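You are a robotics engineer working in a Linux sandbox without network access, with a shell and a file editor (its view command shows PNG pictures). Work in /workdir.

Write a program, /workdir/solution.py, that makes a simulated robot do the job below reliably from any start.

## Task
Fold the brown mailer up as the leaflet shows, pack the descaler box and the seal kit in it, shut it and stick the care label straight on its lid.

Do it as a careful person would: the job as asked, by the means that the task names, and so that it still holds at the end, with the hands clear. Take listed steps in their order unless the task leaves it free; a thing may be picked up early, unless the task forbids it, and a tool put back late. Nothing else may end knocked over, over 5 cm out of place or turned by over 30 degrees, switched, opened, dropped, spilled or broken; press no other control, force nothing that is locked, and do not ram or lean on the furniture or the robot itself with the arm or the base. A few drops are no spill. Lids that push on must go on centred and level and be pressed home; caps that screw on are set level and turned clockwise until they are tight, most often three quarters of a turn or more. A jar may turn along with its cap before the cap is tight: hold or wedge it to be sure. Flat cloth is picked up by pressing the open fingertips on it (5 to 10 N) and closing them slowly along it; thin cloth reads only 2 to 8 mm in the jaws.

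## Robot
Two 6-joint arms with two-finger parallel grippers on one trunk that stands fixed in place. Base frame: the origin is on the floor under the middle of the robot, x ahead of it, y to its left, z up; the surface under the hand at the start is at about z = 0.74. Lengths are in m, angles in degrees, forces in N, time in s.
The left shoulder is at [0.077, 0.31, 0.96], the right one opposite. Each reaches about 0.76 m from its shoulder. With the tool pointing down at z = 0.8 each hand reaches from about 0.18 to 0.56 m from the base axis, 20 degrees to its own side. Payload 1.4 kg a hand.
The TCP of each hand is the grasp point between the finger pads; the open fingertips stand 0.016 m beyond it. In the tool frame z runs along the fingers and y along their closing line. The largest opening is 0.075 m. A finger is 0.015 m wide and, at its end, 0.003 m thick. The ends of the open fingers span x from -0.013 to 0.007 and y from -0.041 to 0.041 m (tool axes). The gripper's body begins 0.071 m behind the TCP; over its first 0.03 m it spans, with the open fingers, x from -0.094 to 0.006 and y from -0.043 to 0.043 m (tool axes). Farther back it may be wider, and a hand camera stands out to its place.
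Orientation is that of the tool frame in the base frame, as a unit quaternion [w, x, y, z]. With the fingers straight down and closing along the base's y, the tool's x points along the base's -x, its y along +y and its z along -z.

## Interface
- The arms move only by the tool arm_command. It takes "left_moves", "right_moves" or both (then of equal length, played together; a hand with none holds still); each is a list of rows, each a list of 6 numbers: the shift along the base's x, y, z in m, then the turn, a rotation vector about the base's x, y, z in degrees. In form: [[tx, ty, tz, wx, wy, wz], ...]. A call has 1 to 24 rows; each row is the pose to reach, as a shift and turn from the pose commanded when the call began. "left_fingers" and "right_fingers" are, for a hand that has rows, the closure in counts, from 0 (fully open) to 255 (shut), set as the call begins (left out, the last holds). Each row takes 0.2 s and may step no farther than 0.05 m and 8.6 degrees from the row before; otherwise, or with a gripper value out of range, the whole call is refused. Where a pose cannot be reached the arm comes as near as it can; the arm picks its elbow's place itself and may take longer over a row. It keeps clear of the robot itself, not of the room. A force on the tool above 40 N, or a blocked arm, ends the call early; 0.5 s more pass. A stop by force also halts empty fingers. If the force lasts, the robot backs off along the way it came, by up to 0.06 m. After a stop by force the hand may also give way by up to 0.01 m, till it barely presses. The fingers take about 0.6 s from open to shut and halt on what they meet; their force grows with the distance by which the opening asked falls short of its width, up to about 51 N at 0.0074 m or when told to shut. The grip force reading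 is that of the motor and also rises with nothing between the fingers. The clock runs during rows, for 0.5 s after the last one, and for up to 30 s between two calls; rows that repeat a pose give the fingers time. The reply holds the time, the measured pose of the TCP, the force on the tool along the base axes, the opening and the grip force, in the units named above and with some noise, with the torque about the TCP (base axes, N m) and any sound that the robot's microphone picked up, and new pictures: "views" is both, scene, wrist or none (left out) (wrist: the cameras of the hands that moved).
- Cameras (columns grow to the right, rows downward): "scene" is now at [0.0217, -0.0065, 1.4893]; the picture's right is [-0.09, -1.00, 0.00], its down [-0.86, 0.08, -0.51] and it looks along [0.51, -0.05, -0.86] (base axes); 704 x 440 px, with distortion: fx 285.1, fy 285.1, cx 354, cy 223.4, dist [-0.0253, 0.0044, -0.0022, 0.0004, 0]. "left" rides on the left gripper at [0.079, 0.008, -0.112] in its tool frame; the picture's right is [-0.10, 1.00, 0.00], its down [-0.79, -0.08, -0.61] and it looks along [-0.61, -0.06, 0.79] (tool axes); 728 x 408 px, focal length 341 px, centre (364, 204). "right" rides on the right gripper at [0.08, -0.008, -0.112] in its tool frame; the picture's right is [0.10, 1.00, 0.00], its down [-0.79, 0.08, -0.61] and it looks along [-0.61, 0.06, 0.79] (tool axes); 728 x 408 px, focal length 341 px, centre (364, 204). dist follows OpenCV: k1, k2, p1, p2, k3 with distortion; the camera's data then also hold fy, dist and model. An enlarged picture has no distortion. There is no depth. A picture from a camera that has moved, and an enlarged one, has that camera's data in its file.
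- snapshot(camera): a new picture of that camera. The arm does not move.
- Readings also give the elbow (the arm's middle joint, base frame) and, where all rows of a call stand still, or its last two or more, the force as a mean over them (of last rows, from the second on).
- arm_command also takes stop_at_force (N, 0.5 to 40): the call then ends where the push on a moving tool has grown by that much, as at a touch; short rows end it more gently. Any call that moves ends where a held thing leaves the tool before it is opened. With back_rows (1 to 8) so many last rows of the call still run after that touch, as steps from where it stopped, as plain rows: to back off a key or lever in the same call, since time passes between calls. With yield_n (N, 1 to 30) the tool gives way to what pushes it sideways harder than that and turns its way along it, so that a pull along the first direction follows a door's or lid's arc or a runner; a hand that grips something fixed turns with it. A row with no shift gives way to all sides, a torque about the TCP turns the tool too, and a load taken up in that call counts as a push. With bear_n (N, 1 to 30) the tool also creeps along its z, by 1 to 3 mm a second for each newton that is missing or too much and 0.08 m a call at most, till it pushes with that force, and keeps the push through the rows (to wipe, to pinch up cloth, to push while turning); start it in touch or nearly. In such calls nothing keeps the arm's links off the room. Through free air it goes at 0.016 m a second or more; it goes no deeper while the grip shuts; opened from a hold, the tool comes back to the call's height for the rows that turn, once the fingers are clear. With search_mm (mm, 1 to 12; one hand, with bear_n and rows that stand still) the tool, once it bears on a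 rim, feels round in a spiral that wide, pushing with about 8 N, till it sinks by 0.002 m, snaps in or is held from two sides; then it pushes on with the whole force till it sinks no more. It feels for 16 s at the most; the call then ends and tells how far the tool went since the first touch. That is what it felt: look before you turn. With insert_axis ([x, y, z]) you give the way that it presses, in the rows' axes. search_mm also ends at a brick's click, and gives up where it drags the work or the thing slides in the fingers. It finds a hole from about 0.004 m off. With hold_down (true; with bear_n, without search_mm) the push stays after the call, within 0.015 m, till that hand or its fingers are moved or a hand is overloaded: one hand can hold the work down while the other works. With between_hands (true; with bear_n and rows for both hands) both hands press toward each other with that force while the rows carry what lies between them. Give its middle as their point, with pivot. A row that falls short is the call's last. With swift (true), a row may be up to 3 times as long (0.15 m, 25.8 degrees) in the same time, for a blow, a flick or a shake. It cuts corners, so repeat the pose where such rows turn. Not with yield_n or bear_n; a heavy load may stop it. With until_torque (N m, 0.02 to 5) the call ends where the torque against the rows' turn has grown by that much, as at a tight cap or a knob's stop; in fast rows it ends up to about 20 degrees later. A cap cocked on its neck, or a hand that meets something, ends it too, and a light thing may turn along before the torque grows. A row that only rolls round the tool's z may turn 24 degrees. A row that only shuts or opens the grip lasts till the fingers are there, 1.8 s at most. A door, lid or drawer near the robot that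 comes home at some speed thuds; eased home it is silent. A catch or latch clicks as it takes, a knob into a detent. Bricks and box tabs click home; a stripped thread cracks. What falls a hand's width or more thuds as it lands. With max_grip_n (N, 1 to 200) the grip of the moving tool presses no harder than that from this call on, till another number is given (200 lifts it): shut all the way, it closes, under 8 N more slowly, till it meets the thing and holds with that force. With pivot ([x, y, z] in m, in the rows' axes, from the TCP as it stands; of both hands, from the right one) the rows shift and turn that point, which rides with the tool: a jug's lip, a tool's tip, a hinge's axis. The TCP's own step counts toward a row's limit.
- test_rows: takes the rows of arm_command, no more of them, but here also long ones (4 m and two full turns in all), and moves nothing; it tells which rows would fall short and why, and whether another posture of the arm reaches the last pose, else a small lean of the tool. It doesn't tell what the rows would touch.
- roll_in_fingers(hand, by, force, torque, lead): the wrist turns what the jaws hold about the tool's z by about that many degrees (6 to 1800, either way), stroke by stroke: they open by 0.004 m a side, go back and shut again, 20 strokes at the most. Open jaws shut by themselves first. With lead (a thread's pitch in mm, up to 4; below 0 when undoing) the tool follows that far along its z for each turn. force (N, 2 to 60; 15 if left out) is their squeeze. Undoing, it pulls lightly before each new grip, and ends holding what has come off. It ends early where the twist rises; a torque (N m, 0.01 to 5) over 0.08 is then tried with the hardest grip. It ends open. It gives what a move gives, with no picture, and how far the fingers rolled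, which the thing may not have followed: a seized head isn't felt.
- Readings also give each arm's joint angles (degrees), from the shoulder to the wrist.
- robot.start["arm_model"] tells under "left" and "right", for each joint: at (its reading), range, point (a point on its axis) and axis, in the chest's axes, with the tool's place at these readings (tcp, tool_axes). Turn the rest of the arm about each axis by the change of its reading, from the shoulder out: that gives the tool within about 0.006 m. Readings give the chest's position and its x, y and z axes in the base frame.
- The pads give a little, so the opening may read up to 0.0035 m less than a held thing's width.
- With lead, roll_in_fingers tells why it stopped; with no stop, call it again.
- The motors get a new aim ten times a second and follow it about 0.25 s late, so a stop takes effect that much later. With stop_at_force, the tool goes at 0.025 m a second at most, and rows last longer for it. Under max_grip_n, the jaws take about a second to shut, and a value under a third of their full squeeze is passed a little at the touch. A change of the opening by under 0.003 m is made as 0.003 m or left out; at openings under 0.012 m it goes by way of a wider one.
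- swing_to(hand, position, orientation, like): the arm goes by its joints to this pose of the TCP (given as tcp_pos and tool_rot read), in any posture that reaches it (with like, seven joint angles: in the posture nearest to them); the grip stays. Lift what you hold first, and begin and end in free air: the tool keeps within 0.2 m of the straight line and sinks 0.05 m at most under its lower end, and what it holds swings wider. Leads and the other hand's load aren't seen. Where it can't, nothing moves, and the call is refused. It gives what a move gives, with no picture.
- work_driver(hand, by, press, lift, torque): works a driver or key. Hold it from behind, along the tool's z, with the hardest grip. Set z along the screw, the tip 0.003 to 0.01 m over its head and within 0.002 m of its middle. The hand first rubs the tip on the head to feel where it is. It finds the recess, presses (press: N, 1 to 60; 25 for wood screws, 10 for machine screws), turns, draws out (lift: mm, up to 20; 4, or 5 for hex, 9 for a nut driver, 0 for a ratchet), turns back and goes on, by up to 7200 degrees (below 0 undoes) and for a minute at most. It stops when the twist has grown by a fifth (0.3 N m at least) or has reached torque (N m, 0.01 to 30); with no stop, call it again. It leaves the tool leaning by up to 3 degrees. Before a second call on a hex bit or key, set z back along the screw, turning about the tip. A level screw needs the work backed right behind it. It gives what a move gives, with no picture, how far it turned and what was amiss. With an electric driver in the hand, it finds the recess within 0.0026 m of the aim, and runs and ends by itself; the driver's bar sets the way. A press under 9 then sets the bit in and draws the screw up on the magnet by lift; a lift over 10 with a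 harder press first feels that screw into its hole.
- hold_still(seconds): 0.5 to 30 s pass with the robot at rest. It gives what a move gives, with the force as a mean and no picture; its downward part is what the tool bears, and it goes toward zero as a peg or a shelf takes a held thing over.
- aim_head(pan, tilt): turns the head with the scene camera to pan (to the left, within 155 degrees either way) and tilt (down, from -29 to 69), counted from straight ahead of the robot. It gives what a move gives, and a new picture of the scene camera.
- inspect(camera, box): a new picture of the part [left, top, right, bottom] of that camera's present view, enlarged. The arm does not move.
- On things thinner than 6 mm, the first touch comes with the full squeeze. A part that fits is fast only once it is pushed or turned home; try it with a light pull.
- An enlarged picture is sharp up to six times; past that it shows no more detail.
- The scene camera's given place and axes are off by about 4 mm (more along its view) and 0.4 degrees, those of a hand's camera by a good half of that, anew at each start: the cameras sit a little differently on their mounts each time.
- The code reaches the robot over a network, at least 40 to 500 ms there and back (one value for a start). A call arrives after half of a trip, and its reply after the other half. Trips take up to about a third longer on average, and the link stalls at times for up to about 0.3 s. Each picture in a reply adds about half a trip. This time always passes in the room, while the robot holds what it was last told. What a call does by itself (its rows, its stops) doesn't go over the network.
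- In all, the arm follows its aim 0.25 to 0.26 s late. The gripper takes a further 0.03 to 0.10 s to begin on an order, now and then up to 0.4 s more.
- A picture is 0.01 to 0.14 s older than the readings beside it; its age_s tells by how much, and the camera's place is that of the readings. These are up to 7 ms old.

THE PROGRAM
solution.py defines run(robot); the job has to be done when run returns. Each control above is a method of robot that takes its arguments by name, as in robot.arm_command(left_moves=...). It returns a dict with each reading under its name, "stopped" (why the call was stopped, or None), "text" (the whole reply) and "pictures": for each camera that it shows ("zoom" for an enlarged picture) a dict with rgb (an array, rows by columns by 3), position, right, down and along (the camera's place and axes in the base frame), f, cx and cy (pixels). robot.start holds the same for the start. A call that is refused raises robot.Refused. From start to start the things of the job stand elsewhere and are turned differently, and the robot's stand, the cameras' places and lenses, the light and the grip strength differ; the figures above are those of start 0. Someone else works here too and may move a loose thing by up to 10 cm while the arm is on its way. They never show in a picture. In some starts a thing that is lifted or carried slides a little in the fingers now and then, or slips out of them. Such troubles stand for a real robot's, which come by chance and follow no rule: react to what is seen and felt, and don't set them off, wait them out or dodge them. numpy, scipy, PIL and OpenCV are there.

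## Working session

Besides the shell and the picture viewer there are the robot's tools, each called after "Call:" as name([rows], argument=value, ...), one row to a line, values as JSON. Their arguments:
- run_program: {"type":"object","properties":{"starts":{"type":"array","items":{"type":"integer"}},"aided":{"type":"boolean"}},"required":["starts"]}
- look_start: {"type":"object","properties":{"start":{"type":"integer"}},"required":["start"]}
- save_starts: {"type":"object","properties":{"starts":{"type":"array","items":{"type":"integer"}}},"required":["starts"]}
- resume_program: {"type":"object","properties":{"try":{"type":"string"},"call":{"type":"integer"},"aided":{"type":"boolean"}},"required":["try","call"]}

Start 0 reads:
t: 0.0
left_tcp_pos: [0.2718, 0.449, 0.9893]
left_tool_rot: [-0.001, -0.001, 1.0, 0.011]
left_wrist_force: [-0.8, -1.3, 0.4]
left_torque: [-0.01, 0.02, -0.04]
left_grip_width: 0.075
left_grasp_force: 0.0
left_joint angles: [-29.6, 4.7, 0.0, 97.5, 77.2, 91.1, -29.5]
left_elbow: [0.096, 0.3209, 1.223]
right_tcp_pos: [0.3072, -0.1323, 0.9567]
right_tool_rot: [0.001, 0.001, 1.0, 0.003]
right_wrist_force: [-0.4, 0.0, 0.5]
right_torque: [0.01, -0.03, 0.02]
right_grip_width: 0.075
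right_grasp_force: 0.1
right_joint angles: [29.8, 13.8, 0.0, 94.4, 71.5, 89.7, 29.9]
right_elbow: [0.1321, -0.259, 1.2162]
chest position: [-0.0001, 0.0001, 0.9601]
chest axes: [[1.0, 0.0, 0.0], [0.0, 1.0, 0.0], [0.0, 0.0, 1.0]]
head pan, tilt: [-5.4, 59.3]
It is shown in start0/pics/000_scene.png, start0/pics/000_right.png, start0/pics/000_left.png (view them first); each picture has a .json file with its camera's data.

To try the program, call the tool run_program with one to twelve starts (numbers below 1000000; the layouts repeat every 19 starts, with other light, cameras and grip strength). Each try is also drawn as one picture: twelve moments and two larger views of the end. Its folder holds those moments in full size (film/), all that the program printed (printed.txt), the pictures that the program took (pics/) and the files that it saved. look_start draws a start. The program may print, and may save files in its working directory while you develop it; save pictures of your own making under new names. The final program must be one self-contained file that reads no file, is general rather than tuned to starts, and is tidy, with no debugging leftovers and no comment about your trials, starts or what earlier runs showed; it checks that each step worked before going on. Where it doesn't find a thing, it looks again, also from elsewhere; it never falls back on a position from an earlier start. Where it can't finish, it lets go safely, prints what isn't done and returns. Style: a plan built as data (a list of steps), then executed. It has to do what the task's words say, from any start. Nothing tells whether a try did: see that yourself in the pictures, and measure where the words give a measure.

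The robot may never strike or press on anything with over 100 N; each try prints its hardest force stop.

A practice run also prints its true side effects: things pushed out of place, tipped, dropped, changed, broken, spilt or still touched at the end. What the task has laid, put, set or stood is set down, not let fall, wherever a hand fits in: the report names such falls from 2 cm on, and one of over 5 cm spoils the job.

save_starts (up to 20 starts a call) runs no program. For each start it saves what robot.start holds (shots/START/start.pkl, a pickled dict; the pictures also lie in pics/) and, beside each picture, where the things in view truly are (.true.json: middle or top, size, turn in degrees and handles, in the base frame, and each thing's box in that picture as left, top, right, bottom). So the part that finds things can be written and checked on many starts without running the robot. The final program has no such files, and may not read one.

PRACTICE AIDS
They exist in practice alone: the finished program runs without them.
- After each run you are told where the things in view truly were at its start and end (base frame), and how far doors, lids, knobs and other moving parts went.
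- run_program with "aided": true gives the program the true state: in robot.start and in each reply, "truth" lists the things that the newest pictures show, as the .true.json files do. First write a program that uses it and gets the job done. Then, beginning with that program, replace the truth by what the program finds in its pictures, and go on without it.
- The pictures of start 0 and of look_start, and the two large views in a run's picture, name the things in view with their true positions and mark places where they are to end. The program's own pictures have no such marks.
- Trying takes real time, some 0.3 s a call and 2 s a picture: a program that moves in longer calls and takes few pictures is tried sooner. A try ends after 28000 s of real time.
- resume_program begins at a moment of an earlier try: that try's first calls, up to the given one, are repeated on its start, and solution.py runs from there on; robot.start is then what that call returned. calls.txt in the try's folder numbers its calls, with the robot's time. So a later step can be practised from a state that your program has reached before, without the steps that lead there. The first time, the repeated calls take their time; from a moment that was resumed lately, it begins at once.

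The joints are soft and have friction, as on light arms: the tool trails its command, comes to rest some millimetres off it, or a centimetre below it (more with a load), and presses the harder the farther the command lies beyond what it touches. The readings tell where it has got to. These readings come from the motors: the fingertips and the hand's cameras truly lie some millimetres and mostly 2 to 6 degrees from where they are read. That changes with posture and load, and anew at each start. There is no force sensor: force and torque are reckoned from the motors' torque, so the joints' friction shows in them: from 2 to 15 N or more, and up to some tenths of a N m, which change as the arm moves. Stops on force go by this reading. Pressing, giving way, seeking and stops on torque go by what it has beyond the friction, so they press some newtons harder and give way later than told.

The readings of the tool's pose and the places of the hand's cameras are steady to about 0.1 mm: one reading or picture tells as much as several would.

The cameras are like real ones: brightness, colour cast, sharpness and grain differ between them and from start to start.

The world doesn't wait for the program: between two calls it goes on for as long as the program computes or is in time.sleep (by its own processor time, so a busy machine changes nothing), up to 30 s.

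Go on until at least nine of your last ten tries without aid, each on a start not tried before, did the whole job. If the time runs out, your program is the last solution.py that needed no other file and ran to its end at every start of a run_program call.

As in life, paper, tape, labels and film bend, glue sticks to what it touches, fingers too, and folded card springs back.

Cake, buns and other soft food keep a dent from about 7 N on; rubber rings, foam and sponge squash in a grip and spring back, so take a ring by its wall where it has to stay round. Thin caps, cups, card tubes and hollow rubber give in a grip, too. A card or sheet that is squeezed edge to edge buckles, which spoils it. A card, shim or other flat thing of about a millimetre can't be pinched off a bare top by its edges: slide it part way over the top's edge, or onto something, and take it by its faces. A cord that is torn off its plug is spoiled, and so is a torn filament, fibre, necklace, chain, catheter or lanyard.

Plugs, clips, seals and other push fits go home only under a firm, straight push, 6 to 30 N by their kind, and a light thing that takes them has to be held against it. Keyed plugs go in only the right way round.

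```bash
cd /workdir; ls -laR . | head -50; cat start0/pics/*.json; nproc; free -g
```

```text
.:
total 16
drwxr-xr-x  4 agent agent 4096 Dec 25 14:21 .
drwxr-xr-x 22 root  root  4096 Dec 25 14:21 ..
drwxr-xr-x  2 agent agent 4096 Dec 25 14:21 pics
drwxr-xr-x  3 agent agent 4096 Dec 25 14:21 start0

./pics:
total 8
drwxr-xr-x 2 agent agent 4096 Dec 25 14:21 .
drwxr-xr-x 4 agent agent 4096 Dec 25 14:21 ..

./start0:
total 12
drwxr-xr-x 3 agent agent 4096 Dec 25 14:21 .
drwxr-xr-x 4 agent agent 4096 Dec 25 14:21 ..
drwxr-xr-x 2 agent agent 4096 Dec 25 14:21 pics

./start0/pics:
total 1244
drwxr-xr-x 2 agent agent   4096 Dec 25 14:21 .
drwxr-xr-x 3 agent agent   4096 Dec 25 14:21 ..
-rw-r--r-- 1 agent agent    198 Jan  1  1970 000_left.json
-rw-r--r-- 1 agent agent 376607 Jan  1  1970 000_left.png
-rw-r--r-- 1 agent agent    196 Jan  1  1970 000_right.json
-rw-r--r-- 1 agent agent 452008 Jan  1  1970 000_right.png
-rw-r--r-- 1 agent agent    277 Jan  1  1970 000_scene.json
-rw-r--r-- 1 agent agent 419088 Jan  1  1970 000_scene.png
{"position": [0.192, 0.4533, 1.1023], "right": [0.0956, 0.9952, 0.0226], "down": [0.7879, -0.0895, 0.6093], "along": [0.6084, -0.0404, -0.7926], "f": 341.3, "cx": 364.0, "cy": 204.0, "age_s": 0.071}{"position": [0.2268, -0.1405, 1.068], "right": [-0.0961, 0.9954, 0.0083], "down": [0.785, 0.0706, 0.6154], "along": [0.6119, 0.0656, -0.7882], "f": 341.3, "cx": 364.0, "cy": 204.0, "age_s": 0.07}{"position": [0.0217, -0.0065, 1.4893], "right": [-0.0945, -0.9955, 0.0], "down": [-0.8563, 0.0812, -0.51], "along": [0.5077, -0.0482, -0.8602], "f": 285.1, "cx": 354.0, "cy": 223.4, "fy": 285.1, "dist": [-0.0253, 0.0044, -0.0022, 0.0004, 0], "model": "radial", "age_s": 0.081}2
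               total        used        free      shared  buff/cache   available
Mem:               3           0           3           0           0           3
Swap:              0           0           0
```

View /workdir/start0/pics/000_scene.png

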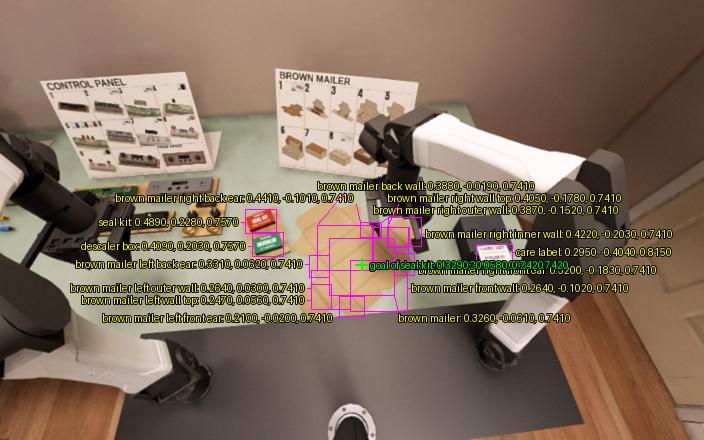

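View /workdir/start0/pics/000_right.png

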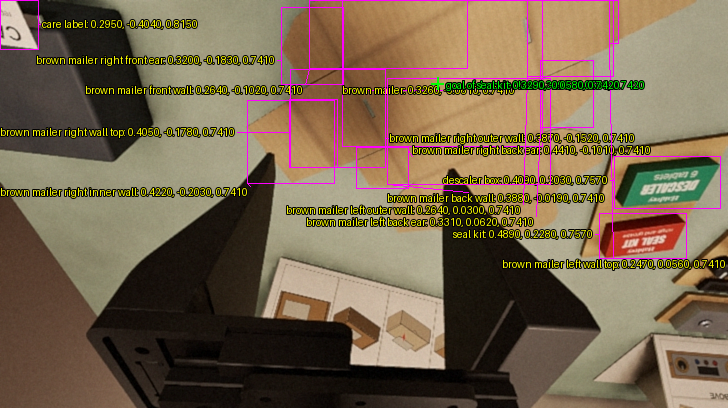

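View /workdir/start0/pics/000_left.png

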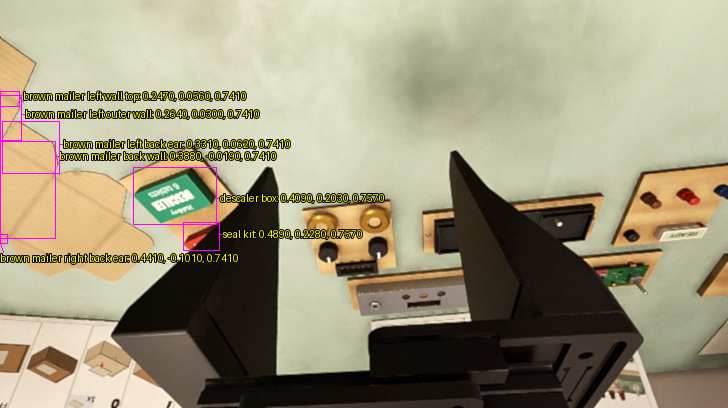

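Call:
save_starts(starts=[0,1,2,3,4,5,6,7,8,9,10,11,12,13,14,15,16,17,18])

```text
shots/0: start.pkl, pics/000_scene.true.json, pics/000_right.true.json, pics/000_left.true.json
shots/1: start.pkl, pics/000_scene.true.json, pics/000_right.true.json, pics/000_left.true.json
shots/2: start.pkl, pics/000_scene.true.json, pics/000_right.true.json, pics/000_left.true.json
shots/3: start.pkl, pics/000_scene.true.json, pics/000_right.true.json, pics/000_left.true.json
shots/4: start.pkl, pics/000_scene.true.json, pics/000_right.true.json, pics/000_left.true.json
shots/5: start.pkl, pics/000_scene.true.json, pics/000_right.true.json, pics/000_left.true.json
shots/6: start.pkl, pics/000_scene.true.json, pics/000_right.true.json, pics/000_left.true.json
shots/7: start.pkl, pics/000_scene.true.json, pics/000_right.true.json, pics/000_left.true.json
shots/8: start.pkl, pics/000_scene.true.json, pics/000_right.true.json, pics/000_left.true.json
shots/9: start.pkl, pics/000_scene.true.json, pics/000_right.true.json, pics/000_left.true.json
shots/10: start.pkl, pics/000_scene.true.json, pics/000_right.true.json, pics/000_left.true.json
shots/11: start.pkl, pics/000_scene.true.json, pics/000_right.true.json, pics/000_left.true.json
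shots/12: start.pkl, pics/000_scene.true.json, pics/000_right.true.json, pics/000_left.true.json
shots/13: start.pkl, pics/000_scene.true.json, pics/000_right.true.json, pics/000_left.true.json
shots/14: start.pkl, pics/000_scene.true.json, pics/000_right.true.json, pics/000_left.true.json
shots/15: start.pkl, pics/000_scene.true.json, pics/000_right.true.json, pics/000_left.true.json
shots/16: start.pkl, pics/000_scene.true.json, pics/000_right.true.json, pics/000_left.true.json
shots/17: start.pkl, pics/000_scene.true.json, pics/000_right.true.json, pics/000_left.true.json
shots/18: start.pkl, pics/000_scene.true.json, pics/000_right.true.json, pics/000_left.true.json
```

```bash
cd /workdir; ls shots/0 shots/0/pics; cat shots/0/pics/000_scene.true.json; python3 -c "
import pickle
d=pickle.load(open('shots/0/start.pkl','rb'))
for k,v in d.items():
    if k=='pictures':
        for c,p in v.items(): print(c,{a:(b.shape if a=='rgb' else b) for a,b in p.items()})
    else: print(k,':',v)
"; python3 -V; pip list 2>/dev/null
```

```text
shots/0:
pics
start.pkl

shots/0/pics:
000_left.json
000_left.png
000_left.true.json
000_right.json
000_right.png
000_right.true.json
000_scene.json
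000_scene.png
000_scene.true.json
{"time_s": 0.0, "things": [{"name": "brown mailer", "centre": [0.326, -0.061, 0.741], "size": [0.161, 0.092, 0.002], "yaw": -56.0, "tilt": 0, "foot_top_z": [0.74, 0.742], "box": [329, 238, 394, 295]}, {"name": "descaler box", "centre": [0.409, 0.203, 0.757], "size": [0.078, 0.048, 0.018], "yaw": -75.0, "tilt": 0, "foot_top_z": [0.748, 0.766], "box": [252, 232, 283, 256]}, {"name": "brown mailer inside", "top": [0.329, -0.058, 0.742], "size": [0.122, 0.066], "yaw": -56.0}, {"name": "seal kit", "centre": [0.489, 0.228, 0.757], "size": [0.078, 0.048, 0.018], "yaw": -70.0, "tilt": 0, "foot_top_z": [0.748, 0.766], "box": [245, 209, 276, 233]}, {"name": "care label", "centre": [0.295, -0.404, 0.815], "size": [0.08, 0.046, 0.0], "yaw": -91.0, "tilt": 0, "foot_top_z": [0.815, 0.816], "box": [476, 244, 512, 263]}, {"name": "brown mailer front wall", "centre": [0.264, -0.102, 0.741], "moves": "turns", "axis": [-0.56, 0.83, 0.0], "pivot": [0.288, -0.086, 0.741], "now": 0.0, "shut_open": [90.0, 0.0], "box": [350, 260, 407, 311]}, {"name": "brown mailer right front ear", "centre": [0.32, -0.183, 0.741], "handles": [[0.331, -0.193, 0.741]], "moves": "turns", "axis": [-0.83, -0.56, 0.0], "pivot": [0.307, -0.168, 0.741], "now": -0.0, "shut_open": [90.0, 0.0], "box": [394, 253, 414, 275]}, {"name": "brown mailer right outer wall", "centre": [0.387, -0.152, 0.741], "moves": "turns", "axis": [-0.83, -0.56, 0.0], "pivot": [0.371, -0.128, 0.741], "now": -0.0, "shut_open": [90.0, 0.0], "box": [373, 227, 408, 260]}, {"name": "brown mailer right wall top", "centre": [0.405, -0.178, 0.741], "moves": "turns", "axis": [-0.83, -0.56, 0.0], "pivot": [0.403, -0.176, 0.741], "now": -0.0, "shut_open": [90.0, 0.0], "box": [387, 227, 409, 247]}, {"name": "brown mailer right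 inner wall", "centre": [0.422, -0.203, 0.741], "handles": [[0.434, -0.22, 0.741]], "moves": "turns", "axis": [-0.83, -0.56, 0.0], "pivot": [0.406, -0.18, 0.741], "now": -0.0, "shut_open": [90.0, 0.0], "box": [388, 217, 421, 246]}, {"name": "brown mailer right back ear", "centre": [0.441, -0.101, 0.741], "handles": [[0.446, -0.115, 0.741]], "moves": "turns", "axis": [-0.83, -0.56, 0.0], "pivot": [0.432, -0.083, 0.741], "now": 0.0, "shut_open": [90.0, 0.0], "box": [360, 222, 381, 237]}, {"name": "brown mailer back wall", "centre": [0.388, -0.019, 0.741], "moves": "turns", "axis": [0.56, -0.83, 0.0], "pivot": [0.364, -0.035, 0.741], "now": -0.0, "shut_open": [90.0, 0.0], "box": [317, 225, 372, 270]}, {"name": "brown mailer left front ear", "centre": [0.21, -0.02, 0.741], "handles": [[0.205, -0.006, 0.741]], "moves": "turns", "axis": [0.83, 0.56, 0.0], "pivot": [0.219, -0.038, 0.741], "now": -0.0, "shut_open": [90.0, 0.0], "box": [339, 296, 364, 316]}, {"name": "brown mailer left outer wall", "centre": [0.264, 0.03, 0.741], "moves": "turns", "axis": [0.83, 0.56, 0.0], "pivot": [0.281, 0.006, 0.741], "now": -0.0, "shut_open": [90.0, 0.0], "box": [311, 270, 350, 309]}, {"name": "brown mailer left back ear", "centre": [0.331, 0.062, 0.741], "handles": [[0.32, 0.071, 0.741]], "moves": "turns", "axis": [0.83, 0.56, 0.0], "pivot": [0.344, 0.047, 0.741], "now": 0.0, "shut_open": [90.0, 0.0], "box": [309, 255, 329, 277]}, {"name": "brown mailer left wall top", "centre": [0.247, 0.056, 0.741], "moves": "turns", "axis": [0.83, 0.56, 0.0], "pivot": [0.248, 0.054, 0.741], "now": -0.0, "shut_open": [90.0, 0.0], "box": [311, 284, 331, 309]}]}stopped : None
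text : t: 0.0
left_tcp_pos: [0.2718, 0.449, 0.9893]
left_tool_rot: [-0.001, -0.001, 1.0, 0.011]
left_wrist_force: [-0.8, -1.3, 0.4]
left_torque: [-0.01, 0.02, -0.04]
left_grip_width: 0.075
left_grasp_force: 0.0
left_joint angles: [-29.6, 4.7, 0.0, 97.5, 77.2, 91.1, -29.5]
left_elbow: [0.096, 0.3209, 1.223]
right_tcp_pos: [0.3072, -0.1323, 0.9567]
right_tool_rot: [0.001, 0.001, 1.0, 0.003]
right_wrist_force: [-0.4, 0.0, 0.5]
right_torque: [0.01, -0.03, 0.02]
right_grip_width: 0.075
right_grasp_force: 0.1
right_joint angles: [29.8, 13.8, 0.0, 94.4, 71.5, 89.7, 29.9]
right_elbow: [0.1321, -0.259, 1.2162]
chest position: [-0.0001, 0.0001, 0.9601]
chest axes: [[1.0, 0.0, 0.0], [0.0, 1.0, 0.0], [0.0, 0.0, 1.0]]
head pan, tilt: [-5.4, 59.3]
t : 0.0
left_tcp_pos : [0.2718, 0.449, 0.9893]
left_tool_rot : [-0.001, -0.001, 1.0, 0.011]
left_wrist_force : [-0.8, -1.3, 0.4]
left_torque : [-0.01, 0.02, -0.04]
left_grip_width : 0.075
left_grasp_force : 0.0
left_joint angles : [-29.6, 4.7, 0.0, 97.5, 77.2, 91.1, -29.5]
left_elbow : [0.096, 0.3209, 1.223]
right_tcp_pos : [0.3072, -0.1323, 0.9567]
right_tool_rot : [0.001, 0.001, 1.0, 0.003]
right_wrist_force : [-0.4, 0.0, 0.5]
right_torque : [0.01, -0.03, 0.02]
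right_grip_width : 0.075
right_grasp_force : 0.1
right_joint angles : [29.8, 13.8, 0.0, 94.4, 71.5, 89.7, 29.9]
right_elbow : [0.1321, -0.259, 1.2162]
chest position : [-0.0001, 0.0001, 0.9601]
chest axes : [[1.0, 0.0, 0.0], [0.0, 1.0, 0.0], [0.0, 0.0, 1.0]]
head pan, tilt : [-5.4, 59.3]
scene {'position': array([ 0.0217, -0.0065,  1.4893]), 'right': array([-0.0945, -0.9955,  0.    ]), 'down': array([-0.8563,  0.0812, -0.51  ]), 'along': array([ 0.5077, -0.0482, -0.8602]), 'f': 285.1, 'cx': 354.0, 'cy': 223.4, 'fy': 285.1, 'dist': array([-0.0253,  0.0044, -0.0022,  0.0004,  0.    ]), 'model': 'radial', 'age_s': 0.081, 'rgb': (440, 704, 3)}
right {'position': array([ 0.2268, -0.1405,  1.068 ]), 'right': array([-0.0961,  0.9954,  0.0083]), 'down': array([0.785 , 0.0706, 0.6154]), 'along': array([ 0.6119,  0.0656, -0.7882]), 'f': 341.3, 'cx': 364.0, 'cy': 204.0, 'age_s': 0.07, 'rgb': (408, 728, 3)}
left {'position': array([0.192 , 0.4533, 1.1023]), 'right': array([0.0956, 0.9952, 0.0226]), 'down': array([ 0.7879, -0.0895,  0.6093]), 'along': array([ 0.6084, -0.0404, -0.7926]), 'f': 341.3, 'cx': 364.0, 'cy': 204.0, 'age_s': 0.071, 'rgb': (408, 728, 3)}
arm_model : {'left': {'at': [-29.62, 4.75, 0.0, 97.52, 77.22, 91.14, -29.53], 'range': [[-148.0, 173.0], [-88.0, 118.0], [0.0, 0.0], [2.0, 175.0], [-88.0, 88.0], [2.0, 178.0], [-118.0, 118.0]], 'point': [[0.06, 0.3, -0.0409], [0.0774, 0.3099, 0.0], [0.0774, 0.3099, 0.0], [0.0964, 0.3207, 0.2631], [0.3156, 0.4453, 0.2697], [0.3505, 0.4652, 0.196], [0.3161, 0.4464, 0.1604]], 'axis': [[0.0, 0.0, -1.0], [-0.4943, 0.8693, 0.0], [0.0, 0.0, 0.0], [-0.4943, 0.8693, 0.0], [-0.4943, 0.8693, 0.0], [0.8693, 0.4943, 0.0089], [0.0021, -0.0216, 0.9998]], 'slides': [False, False, False, False, False, False, False], 'tcp': [0.2718, 0.4492, 0.0295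], 'tool_axes': [[-1.0, -0.0018, 0.002], [-0.0017, 0.9998, 0.0216], [-0.0021, 0.0216, -0.9998]]}, 'right': {'at': [29.8, 13.78, 0.0, 94.38, 71.49, 89.68, 29.9], 'range': [[-148.0, 173.0], [-88.0, 118.0], [0.0, 0.0], [2.0, 175.0], [-88.0, 88.0], [2.0, 178.0], [-118.0, 118.0]], 'point': [[0.06, -0.3, -0.0409], [0.0773, -0.29, 0.0], [0.0773, -0.29, 0.0], [0.1319, -0.2588, 0.2564], [0.3502, -0.1338, 0.237], [0.3848, -0.114, 0.1633], [0.3506, -0.1333, 0.1277]], 'axis': [[0.0, 0.0, 1.0], [-0.497, 0.8678, 0.0], [0.0, 0.0, 0.0], [-0.497, 0.8678, 0.0], [-0.497, 0.8678, 0.0], [-0.8677, -0.497, -0.006], [0.0024, 0.0078, -1.0]], 'slides': [False, False, False, False, False, False, False], 'tcp': [0.307, -0.1322, -0.0034], 'tool_axes': [[-1.0, 0.0017, -0.0024], [0.0016, 1.0, 0.0078], [0.0024, 0.0078, -1.0]]}}
Python 3.13.15
```

```bash
cd /workdir; python3 -c "
import numpy, scipy, cv2, PIL; print(numpy.__version__, scipy.__version__, cv2.__version__, PIL.__version__)"; python3 -c "import matplotlib; print(matplotlib.__version__)"; python3 -c "import mujoco"; which gcc g++ cc; mkdir -p tools scratch
cat > tools/montage.py <<'E'
import sys, cv2, numpy as np
def montage(files, cols, out, scale=1.0, labels=None):
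    ims=[cv2.imread(f) if isinstance(f,str) else f for f in files]
    ims=[cv2.resize(i,None,fx=scale,fy=scale,interpolation=cv2.INTER_AREA if scale<1 else cv2.INTER_CUBIC) for i in ims]
    h=max(i.shape[0] for i in ims); w=max(i.shape[1] for i in ims)
    rows=(len(ims)+cols-1)//cols
    M=np.zeros((rows*h,cols*w,3),np.uint8)
    for k,i in enumerate(ims):
        i=i.copy()
        if labels is not None: cv2.putText(i,str(labels[k]),(4,16),0,0.55,(0,255,255),2)
        M[k//cols*h:k//cols*h+i.shape[0],k%cols*w:k%cols*w+i.shape[1]]=i
    cv2.imwrite(out,M)
if __name__=='__main__':
    out=sys.argv[1]; cols=int(sys.argv[2]); sc=float(sys.argv[3]); f=sys.argv[4:]
    montage(f,cols,out,sc,[x.split('/')[-1] for x in f])
E
python3 - <<'E'
import sys; sys.path.insert(0,'tools')
from montage import montage
montage([f'shots/{i}/pics/000_scene.png' for i in range(9)],3,'scratch/m0.png',0.9,list(range(9)))
montage([f'shots/{i}/pics/000_scene.png' for i in range(9,19)],3,'scratch/m1.png',0.9,list(range(9,19)))
import json
for i in range(19):
    T={}
    for c in ['scene','left','right']:
        for t in json.load(open(f'shots/{i}/pics/000_{c}.true.json'))['things']: T[t['name']]=t
    print(i,[ (n[:9],T[n].get('centre'),T[n]['yaw'],T[n]['size']) if n in T else None for n in ['brown mailer','descaler box','seal kit','care label']])
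E
```

```text
2.3.5 1.16.1 4.12.0 12.3.0
0 [('brown mai', [0.326, -0.061, 0.741], -56.0, [0.161, 0.092, 0.002]), ('descaler ', [0.409, 0.203, 0.757], -75.0, [0.078, 0.048, 0.018]), ('seal kit', [0.489, 0.228, 0.757], -70.0, [0.078, 0.048, 0.018]), ('care labe', [0.295, -0.404, 0.815], -91.0, [0.08, 0.046, 0.0])]
1 [('brown mai', [0.408, -0.038, 0.741], -104.0, [0.161, 0.092, 0.002]), ('descaler ', [0.562, 0.267, 0.757], 16.0, [0.078, 0.048, 0.018]), ('seal kit', [0.535, 0.347, 0.757], 21.0, [0.078, 0.048, 0.018]), ('care labe', [0.431, -0.333, 0.815], -98.0, [0.08, 0.046, 0.0])]
2 [('brown mai', [0.33, -0.107, 0.741], -94.0, [0.161, 0.092, 0.002]), ('descaler ', [0.275, 0.246, 0.757], -111.0, [0.078, 0.048, 0.018]), ('seal kit', [0.355, 0.22, 0.757], -106.0, [0.078, 0.048, 0.018]), ('care labe', [0.321, -0.427, 0.815], -99.0, [0.08, 0.046, 0.0])]
3 [('brown mai', [0.454, -0.038, 0.741], -109.0, [0.161, 0.092, 0.002]), ('descaler ', [0.484, 0.392, 0.757], -164.0, [0.078, 0.048, 0.018]), ('seal kit', [0.51, 0.312, 0.757], -159.0, [0.078, 0.048, 0.018]), ('care labe', [0.539, -0.341, 0.815], -83.0, [0.08, 0.046, 0.0])]
4 [('brown mai', [0.384, -0.026, 0.741], -110.0, [0.161, 0.092, 0.002]), ('descaler ', [0.403, 0.204, 0.759], -22.0, [0.078, 0.048, 0.018]), ('seal kit', [0.431, 0.283, 0.758], -17.0, [0.078, 0.048, 0.018]), ('care labe', [0.494, -0.383, 0.815], -126.0, [0.08, 0.046, 0.0])]
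5 [('brown mai', [0.375, 0.059, 0.741], -96.0, [0.161, 0.092, 0.002]), ('descaler ', [0.374, 0.29, 0.759], -8.0, [0.078, 0.048, 0.018]), ('seal kit', [0.382, 0.373, 0.758], -3.0, [0.078, 0.048, 0.018]), ('care labe', [0.474, -0.271, 0.815], -115.0, [0.08, 0.046, 0.0])]
6 [('brown mai', [0.416, 0.016, 0.741], -106.0, [0.161, 0.092, 0.002]), ('descaler ', [0.398, 0.265, 0.758], -105.0, [0.078, 0.048, 0.018]), ('seal kit', [0.48, 0.248, 0.758], -100.0, [0.078, 0.048, 0.018]), ('care labe', [0.523, -0.354, 0.815], -107.0, [0.08, 0.046, 0.0])]
7 [('brown mai', [0.383, -0.033, 0.741], -57.0, [0.161, 0.092, 0.002]), ('descaler ', [0.499, 0.327, 0.757], 82.0, [0.078, 0.048, 0.018]), ('seal kit', [0.415, 0.335, 0.757], 88.0, [0.078, 0.048, 0.018]), ('care labe', [0.389, -0.364, 0.815], -62.0, [0.08, 0.046, 0.0])]
8 [('brown mai', [0.401, -0.092, 0.741], -111.0, [0.161, 0.092, 0.002]), ('descaler ', [0.488, 0.298, 0.757], -79.0, [0.078, 0.048, 0.018]), ('seal kit', [0.57, 0.318, 0.757], -74.0, [0.078, 0.048, 0.018]), ('care labe', [0.465, -0.409, 0.815], -83.0, [0.08, 0.046, 0.0])]
9 [('brown mai', [0.472, -0.019, 0.741], 130.0, [0.161, 0.092, 0.002]), ('descaler ', [0.483, 0.251, 0.757], 53.0, [0.078, 0.048, 0.018]), ('seal kit', [0.414, 0.298, 0.757], 58.0, [0.078, 0.048, 0.018]), ('care labe', [0.521, -0.323, 0.815], -98.0, [0.08, 0.046, 0.0])]
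10 [('brown mai', [0.319, -0.005, 0.741], -75.0, [0.161, 0.092, 0.002]), ('descaler ', [0.353, 0.281, 0.757], -157.0, [0.078, 0.048, 0.018]), ('seal kit', [0.389, 0.205, 0.757], -152.0, [0.078, 0.048, 0.018]), ('care labe', [0.416, -0.363, 0.815], -79.0, [0.08, 0.046, 0.0])]
11 [('brown mai', [0.279, 0.106, 0.741], -106.0, [0.161, 0.092, 0.002]), ('descaler ', [0.337, 0.342, 0.758], -89.0, [0.078, 0.048, 0.018]), ('seal kit', [0.421, 0.347, 0.758], -84.0, [0.078, 0.048, 0.018]), ('care labe', [0.308, -0.315, 0.815], -71.0, [0.08, 0.046, 0.0])]
12 [('brown mai', [0.467, -0.096, 0.741], -123.0, [0.161, 0.092, 0.002]), ('descaler ', [0.576, 0.266, 0.757], -173.0, [0.078, 0.048, 0.018]), ('seal kit', [0.589, 0.183, 0.757], -168.0, [0.078, 0.048, 0.018]), ('care labe', [0.466, -0.467, 0.815], -83.0, [0.08, 0.046, 0.0])]
13 [('brown mai', [0.328, -0.147, 0.741], -115.0, [0.161, 0.092, 0.002]), ('descaler ', [0.488, 0.153, 0.757], 42.0, [0.078, 0.048, 0.018]), ('seal kit', [0.429, 0.213, 0.757], 47.0, [0.078, 0.048, 0.018]), ('care labe', [0.475, -0.423, 0.815], -80.0, [0.08, 0.046, 0.0])]
14 [('brown mai', [0.319, -0.082, 0.741], -91.0, [0.161, 0.092, 0.002]), ('descaler ', [0.352, 0.183, 0.757], -109.0, [0.078, 0.048, 0.018]), ('seal kit', [0.433, 0.159, 0.757], -104.0, [0.078, 0.048, 0.018]), ('care labe', [0.389, -0.513, 0.815], -55.0, [0.08, 0.046, 0.0])]
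15 [('brown mai', [0.385, -0.165, 0.741], -69.0, [0.161, 0.092, 0.002]), ('descaler ', [0.429, 0.181, 0.757], -11.0, [0.078, 0.048, 0.018]), ('seal kit', [0.441, 0.264, 0.757], -6.0, [0.078, 0.048, 0.018]), ('care labe', [0.463, -0.465, 0.815], -91.0, [0.08, 0.046, 0.0])]
16 [('brown mai', [0.381, -0.135, 0.741], -85.0, [0.161, 0.092, 0.002]), ('descaler ', [0.416, 0.214, 0.757], -5.0, [0.078, 0.048, 0.018]), ('seal kit', [0.419, 0.298, 0.757], 0.0, [0.078, 0.048, 0.018]), ('care labe', [0.503, -0.453, 0.815], -81.0, [0.08, 0.046, 0.0])]
17 [('brown mai', [0.433, 0.087, 0.741], -122.0, [0.161, 0.092, 0.002]), ('descaler ', [0.391, 0.391, 0.757], -149.0, [0.078, 0.048, 0.018]), ('seal kit', [0.438, 0.321, 0.757], -144.0, [0.078, 0.048, 0.018]), ('care labe', [0.471, -0.325, 0.815], -95.0, [0.08, 0.046, 0.0])]
18 [('brown mai', [0.341, -0.009, 0.741], -100.0, [0.161, 0.092, 0.002]), ('descaler ', [0.336, 0.233, 0.759], 49.0, [0.078, 0.048, 0.018]), ('seal kit', [0.27, 0.285, 0.758], 54.0, [0.078, 0.048, 0.018]), ('care labe', [0.313, -0.463, 0.815], -55.0, [0.08, 0.046, 0.0])]Traceback (most recent call last):
  File "<string>", line 1, in <module>
    import matplotlib; print(matplotlib.__version__)
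    ^^^^^^^^^^^^^^^^^
ModuleNotFoundError: No module named 'matplotlib'
which: no gcc in (/usr/local/sbin:/usr/local/bin:/usr/sbin:/usr/bin:/sbin:/bin)
which: no g++ in (/usr/local/sbin:/usr/local/bin:/usr/sbin:/usr/bin:/sbin:/bin)
which: no cc in (/usr/local/sbin:/usr/local/bin:/usr/sbin:/usr/bin:/sbin:/bin)
```

View /workdir/scratch/m0.png

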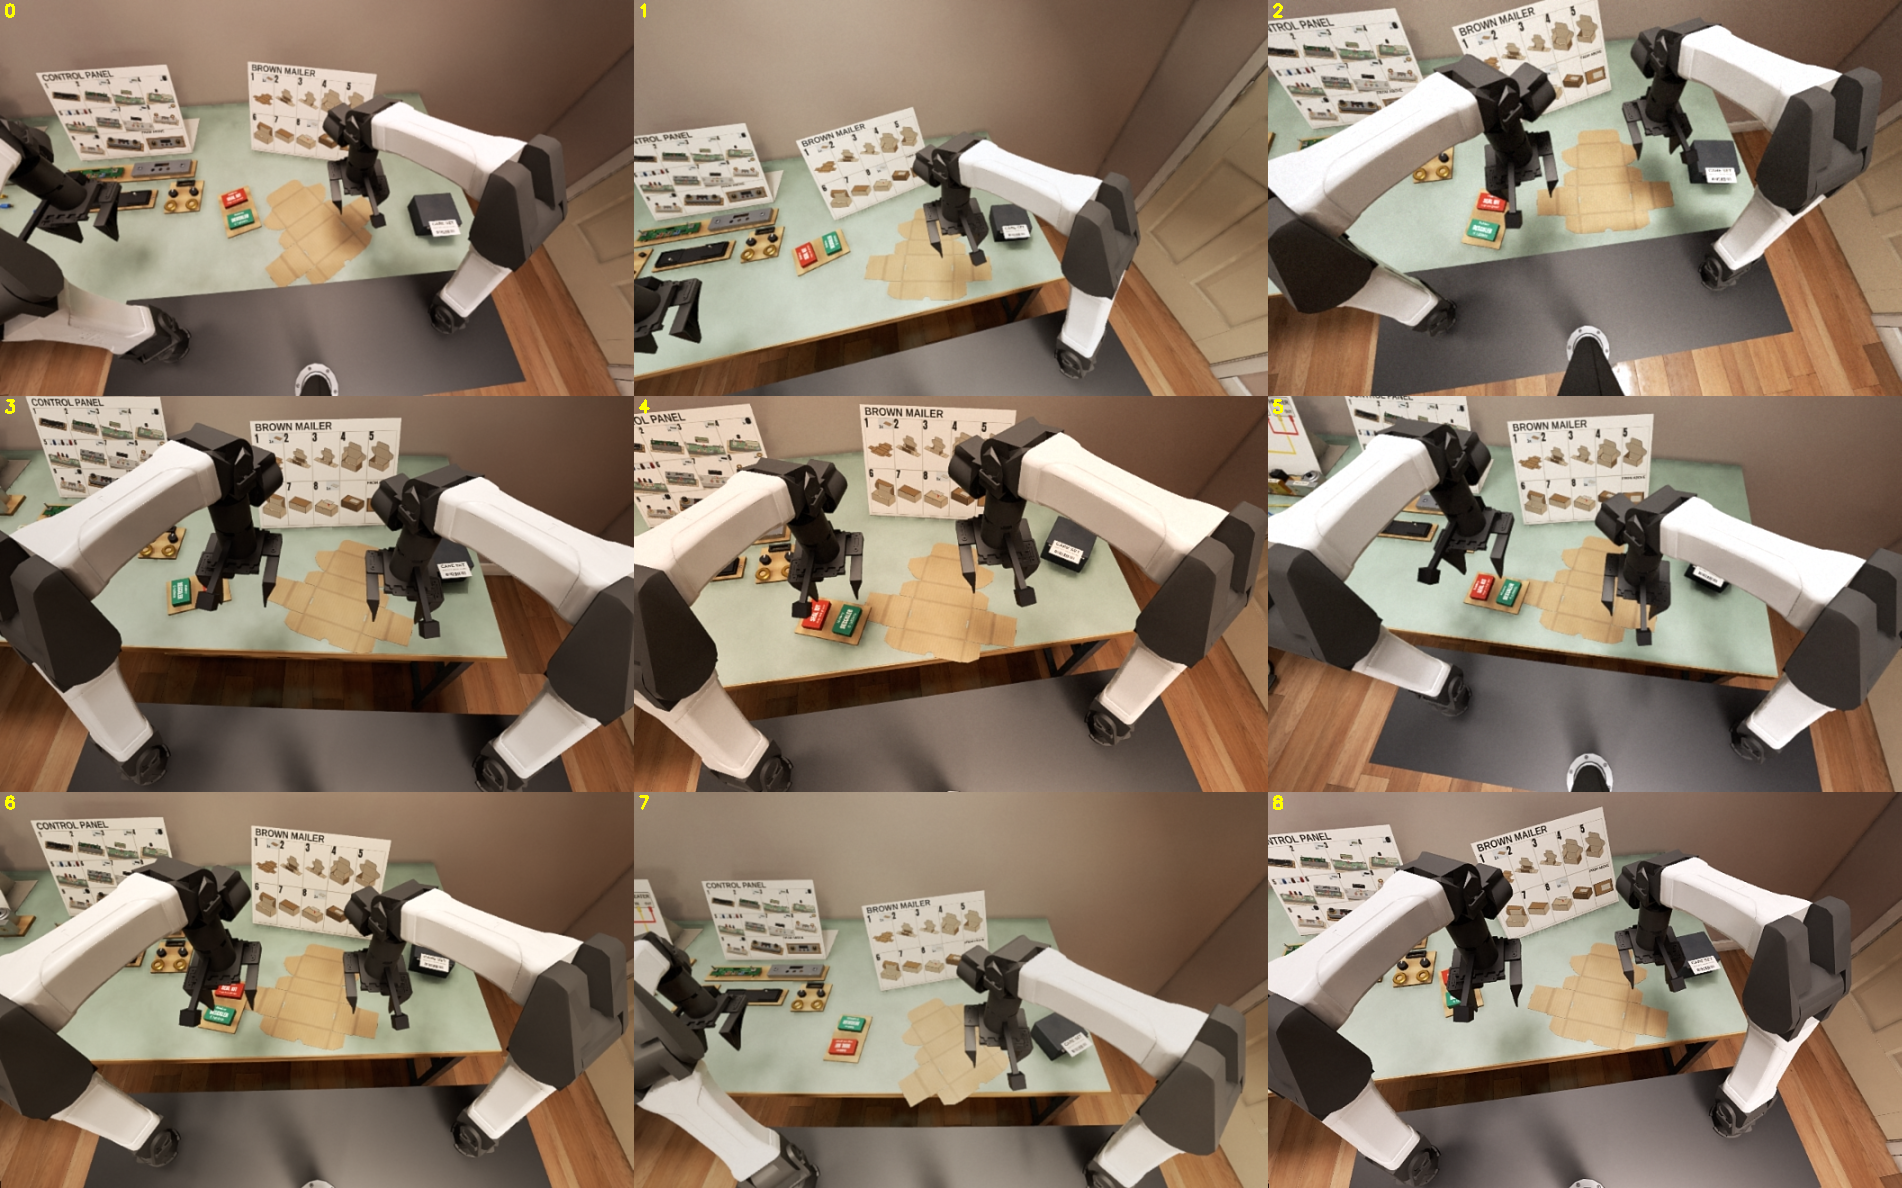

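View /workdir/scratch/m1.png

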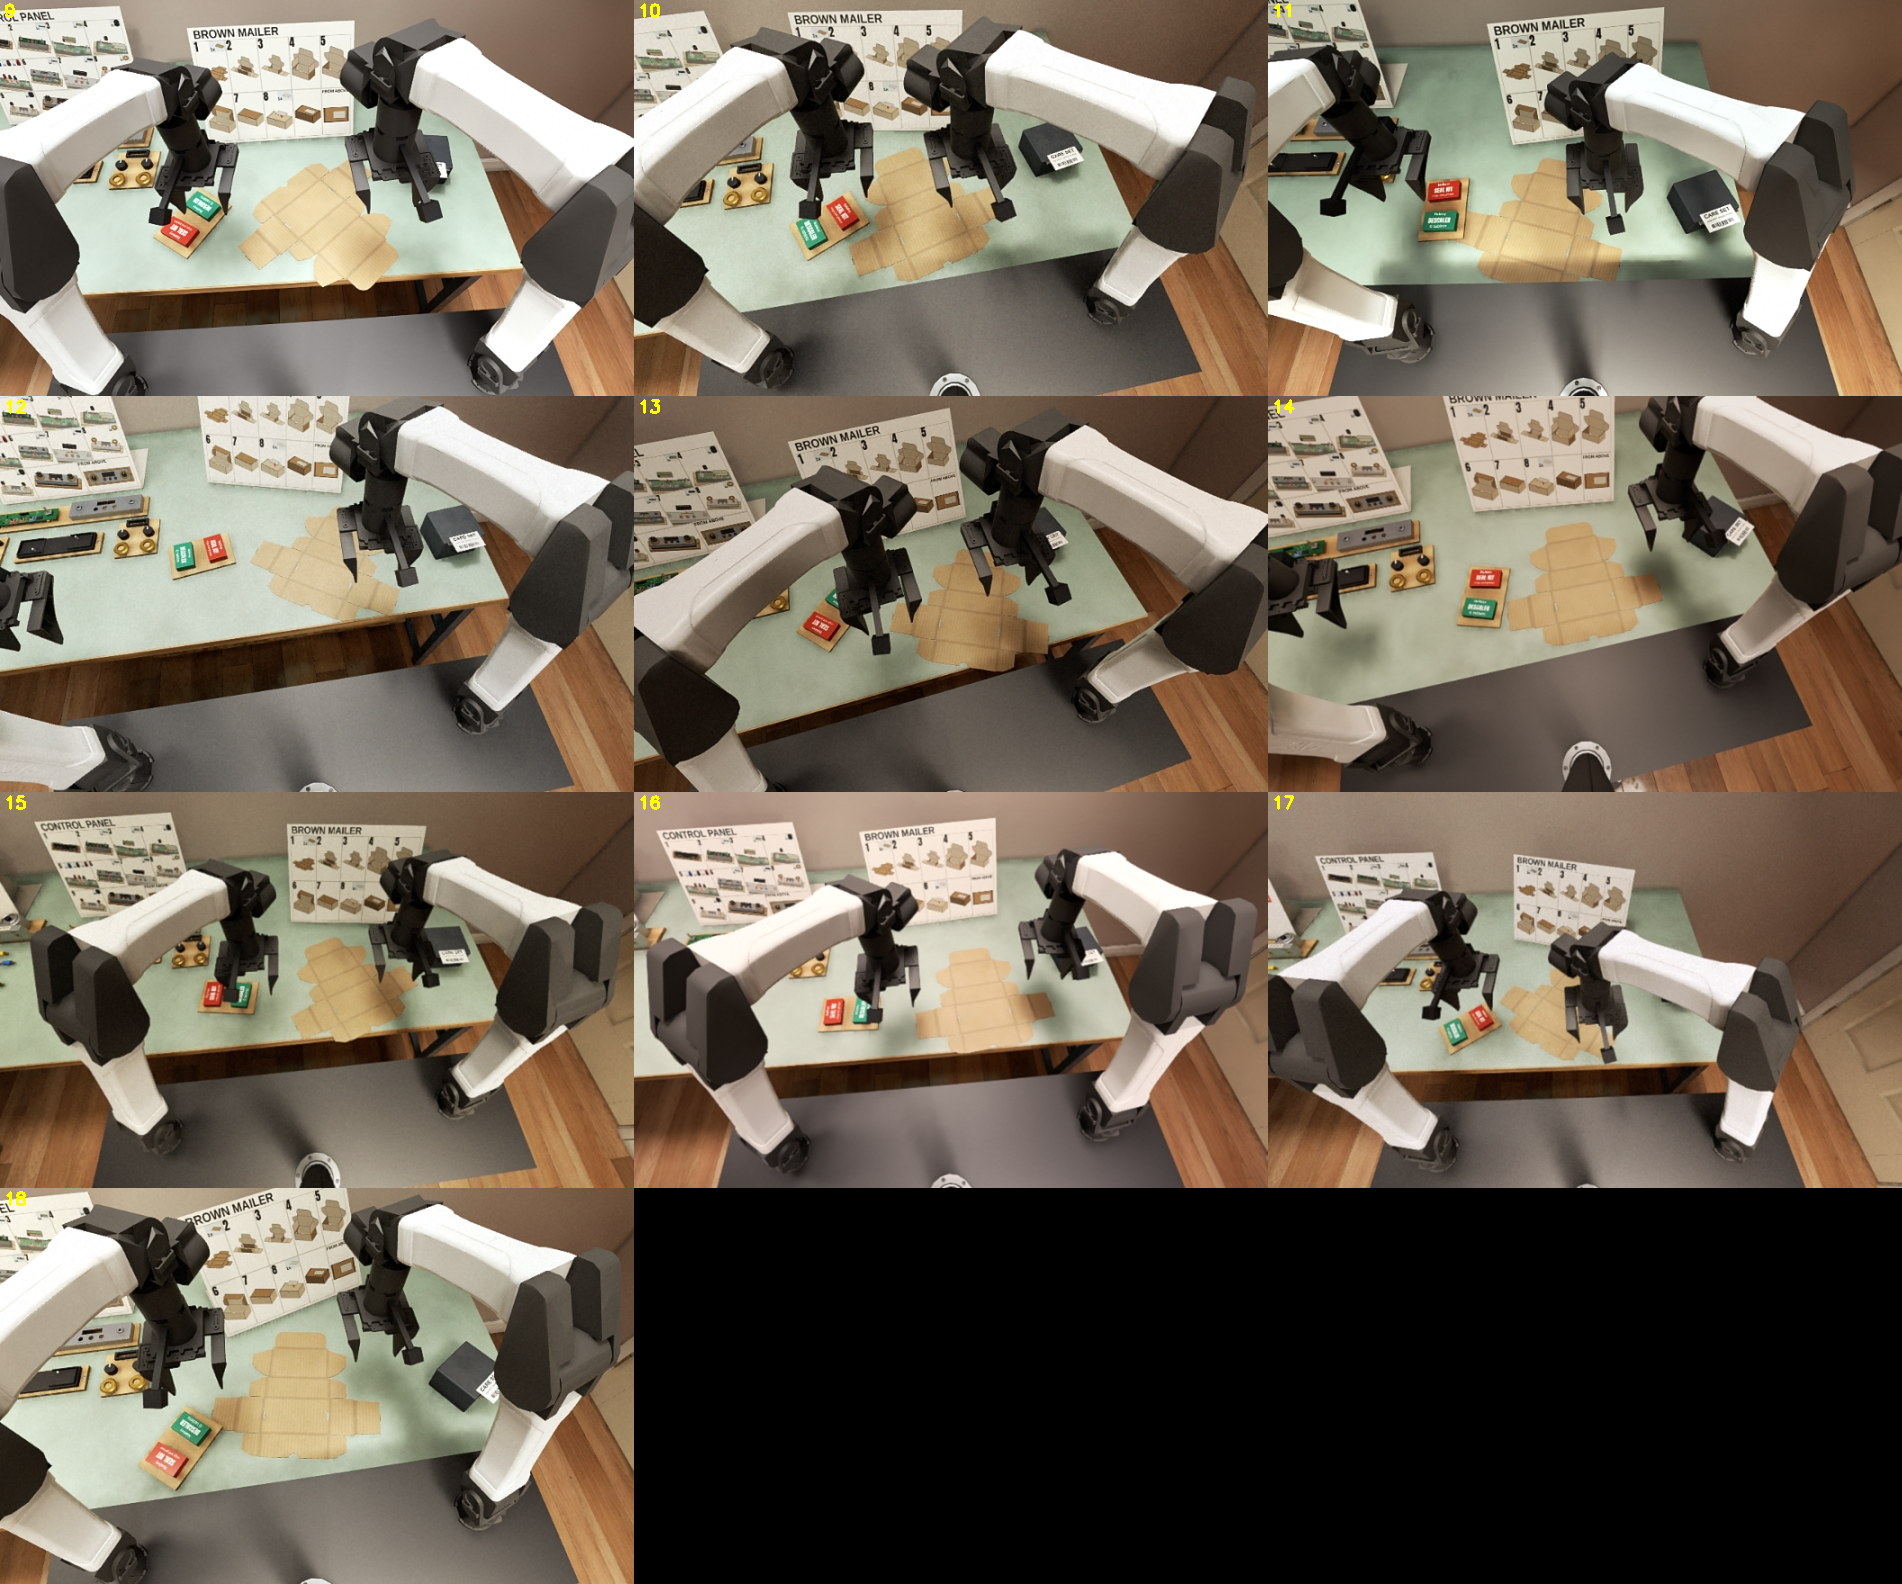

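```bash
cd /workdir; cat > solution.py <<'E'
import numpy as np, pickle, json
def run(robot):
    s=robot.start
    print([m for m in dir(robot) if not m.startswith('_')])
    print(json.dumps(s.get('truth'))[:6000])
    n=8
    r=robot.arm_command(left_moves=[[0,0.15*k/n,0.05*k/n,0,0,0] for k in range(1,n+1)], right_moves=[[0,-0.1*k/n,0.05*k/n,0,0,0] for k in range(1,n+1)],views='both')
    print(r['text'])
    print(r.keys())
    for box in ([190,0,400,130],[190,30,295,100],[290,10,395,80],[200,80,310,160],[290,70,400,140],[200,150,440,310],[480,160,600,240]):
        r=robot.inspect(camera='scene',box=box)
        print(r['text']); p=r['pictures']['zoom']; print({k:(v.shape if k=='rgb' else v) for k,v in p.items()})
E
```

```text
(no output)
```

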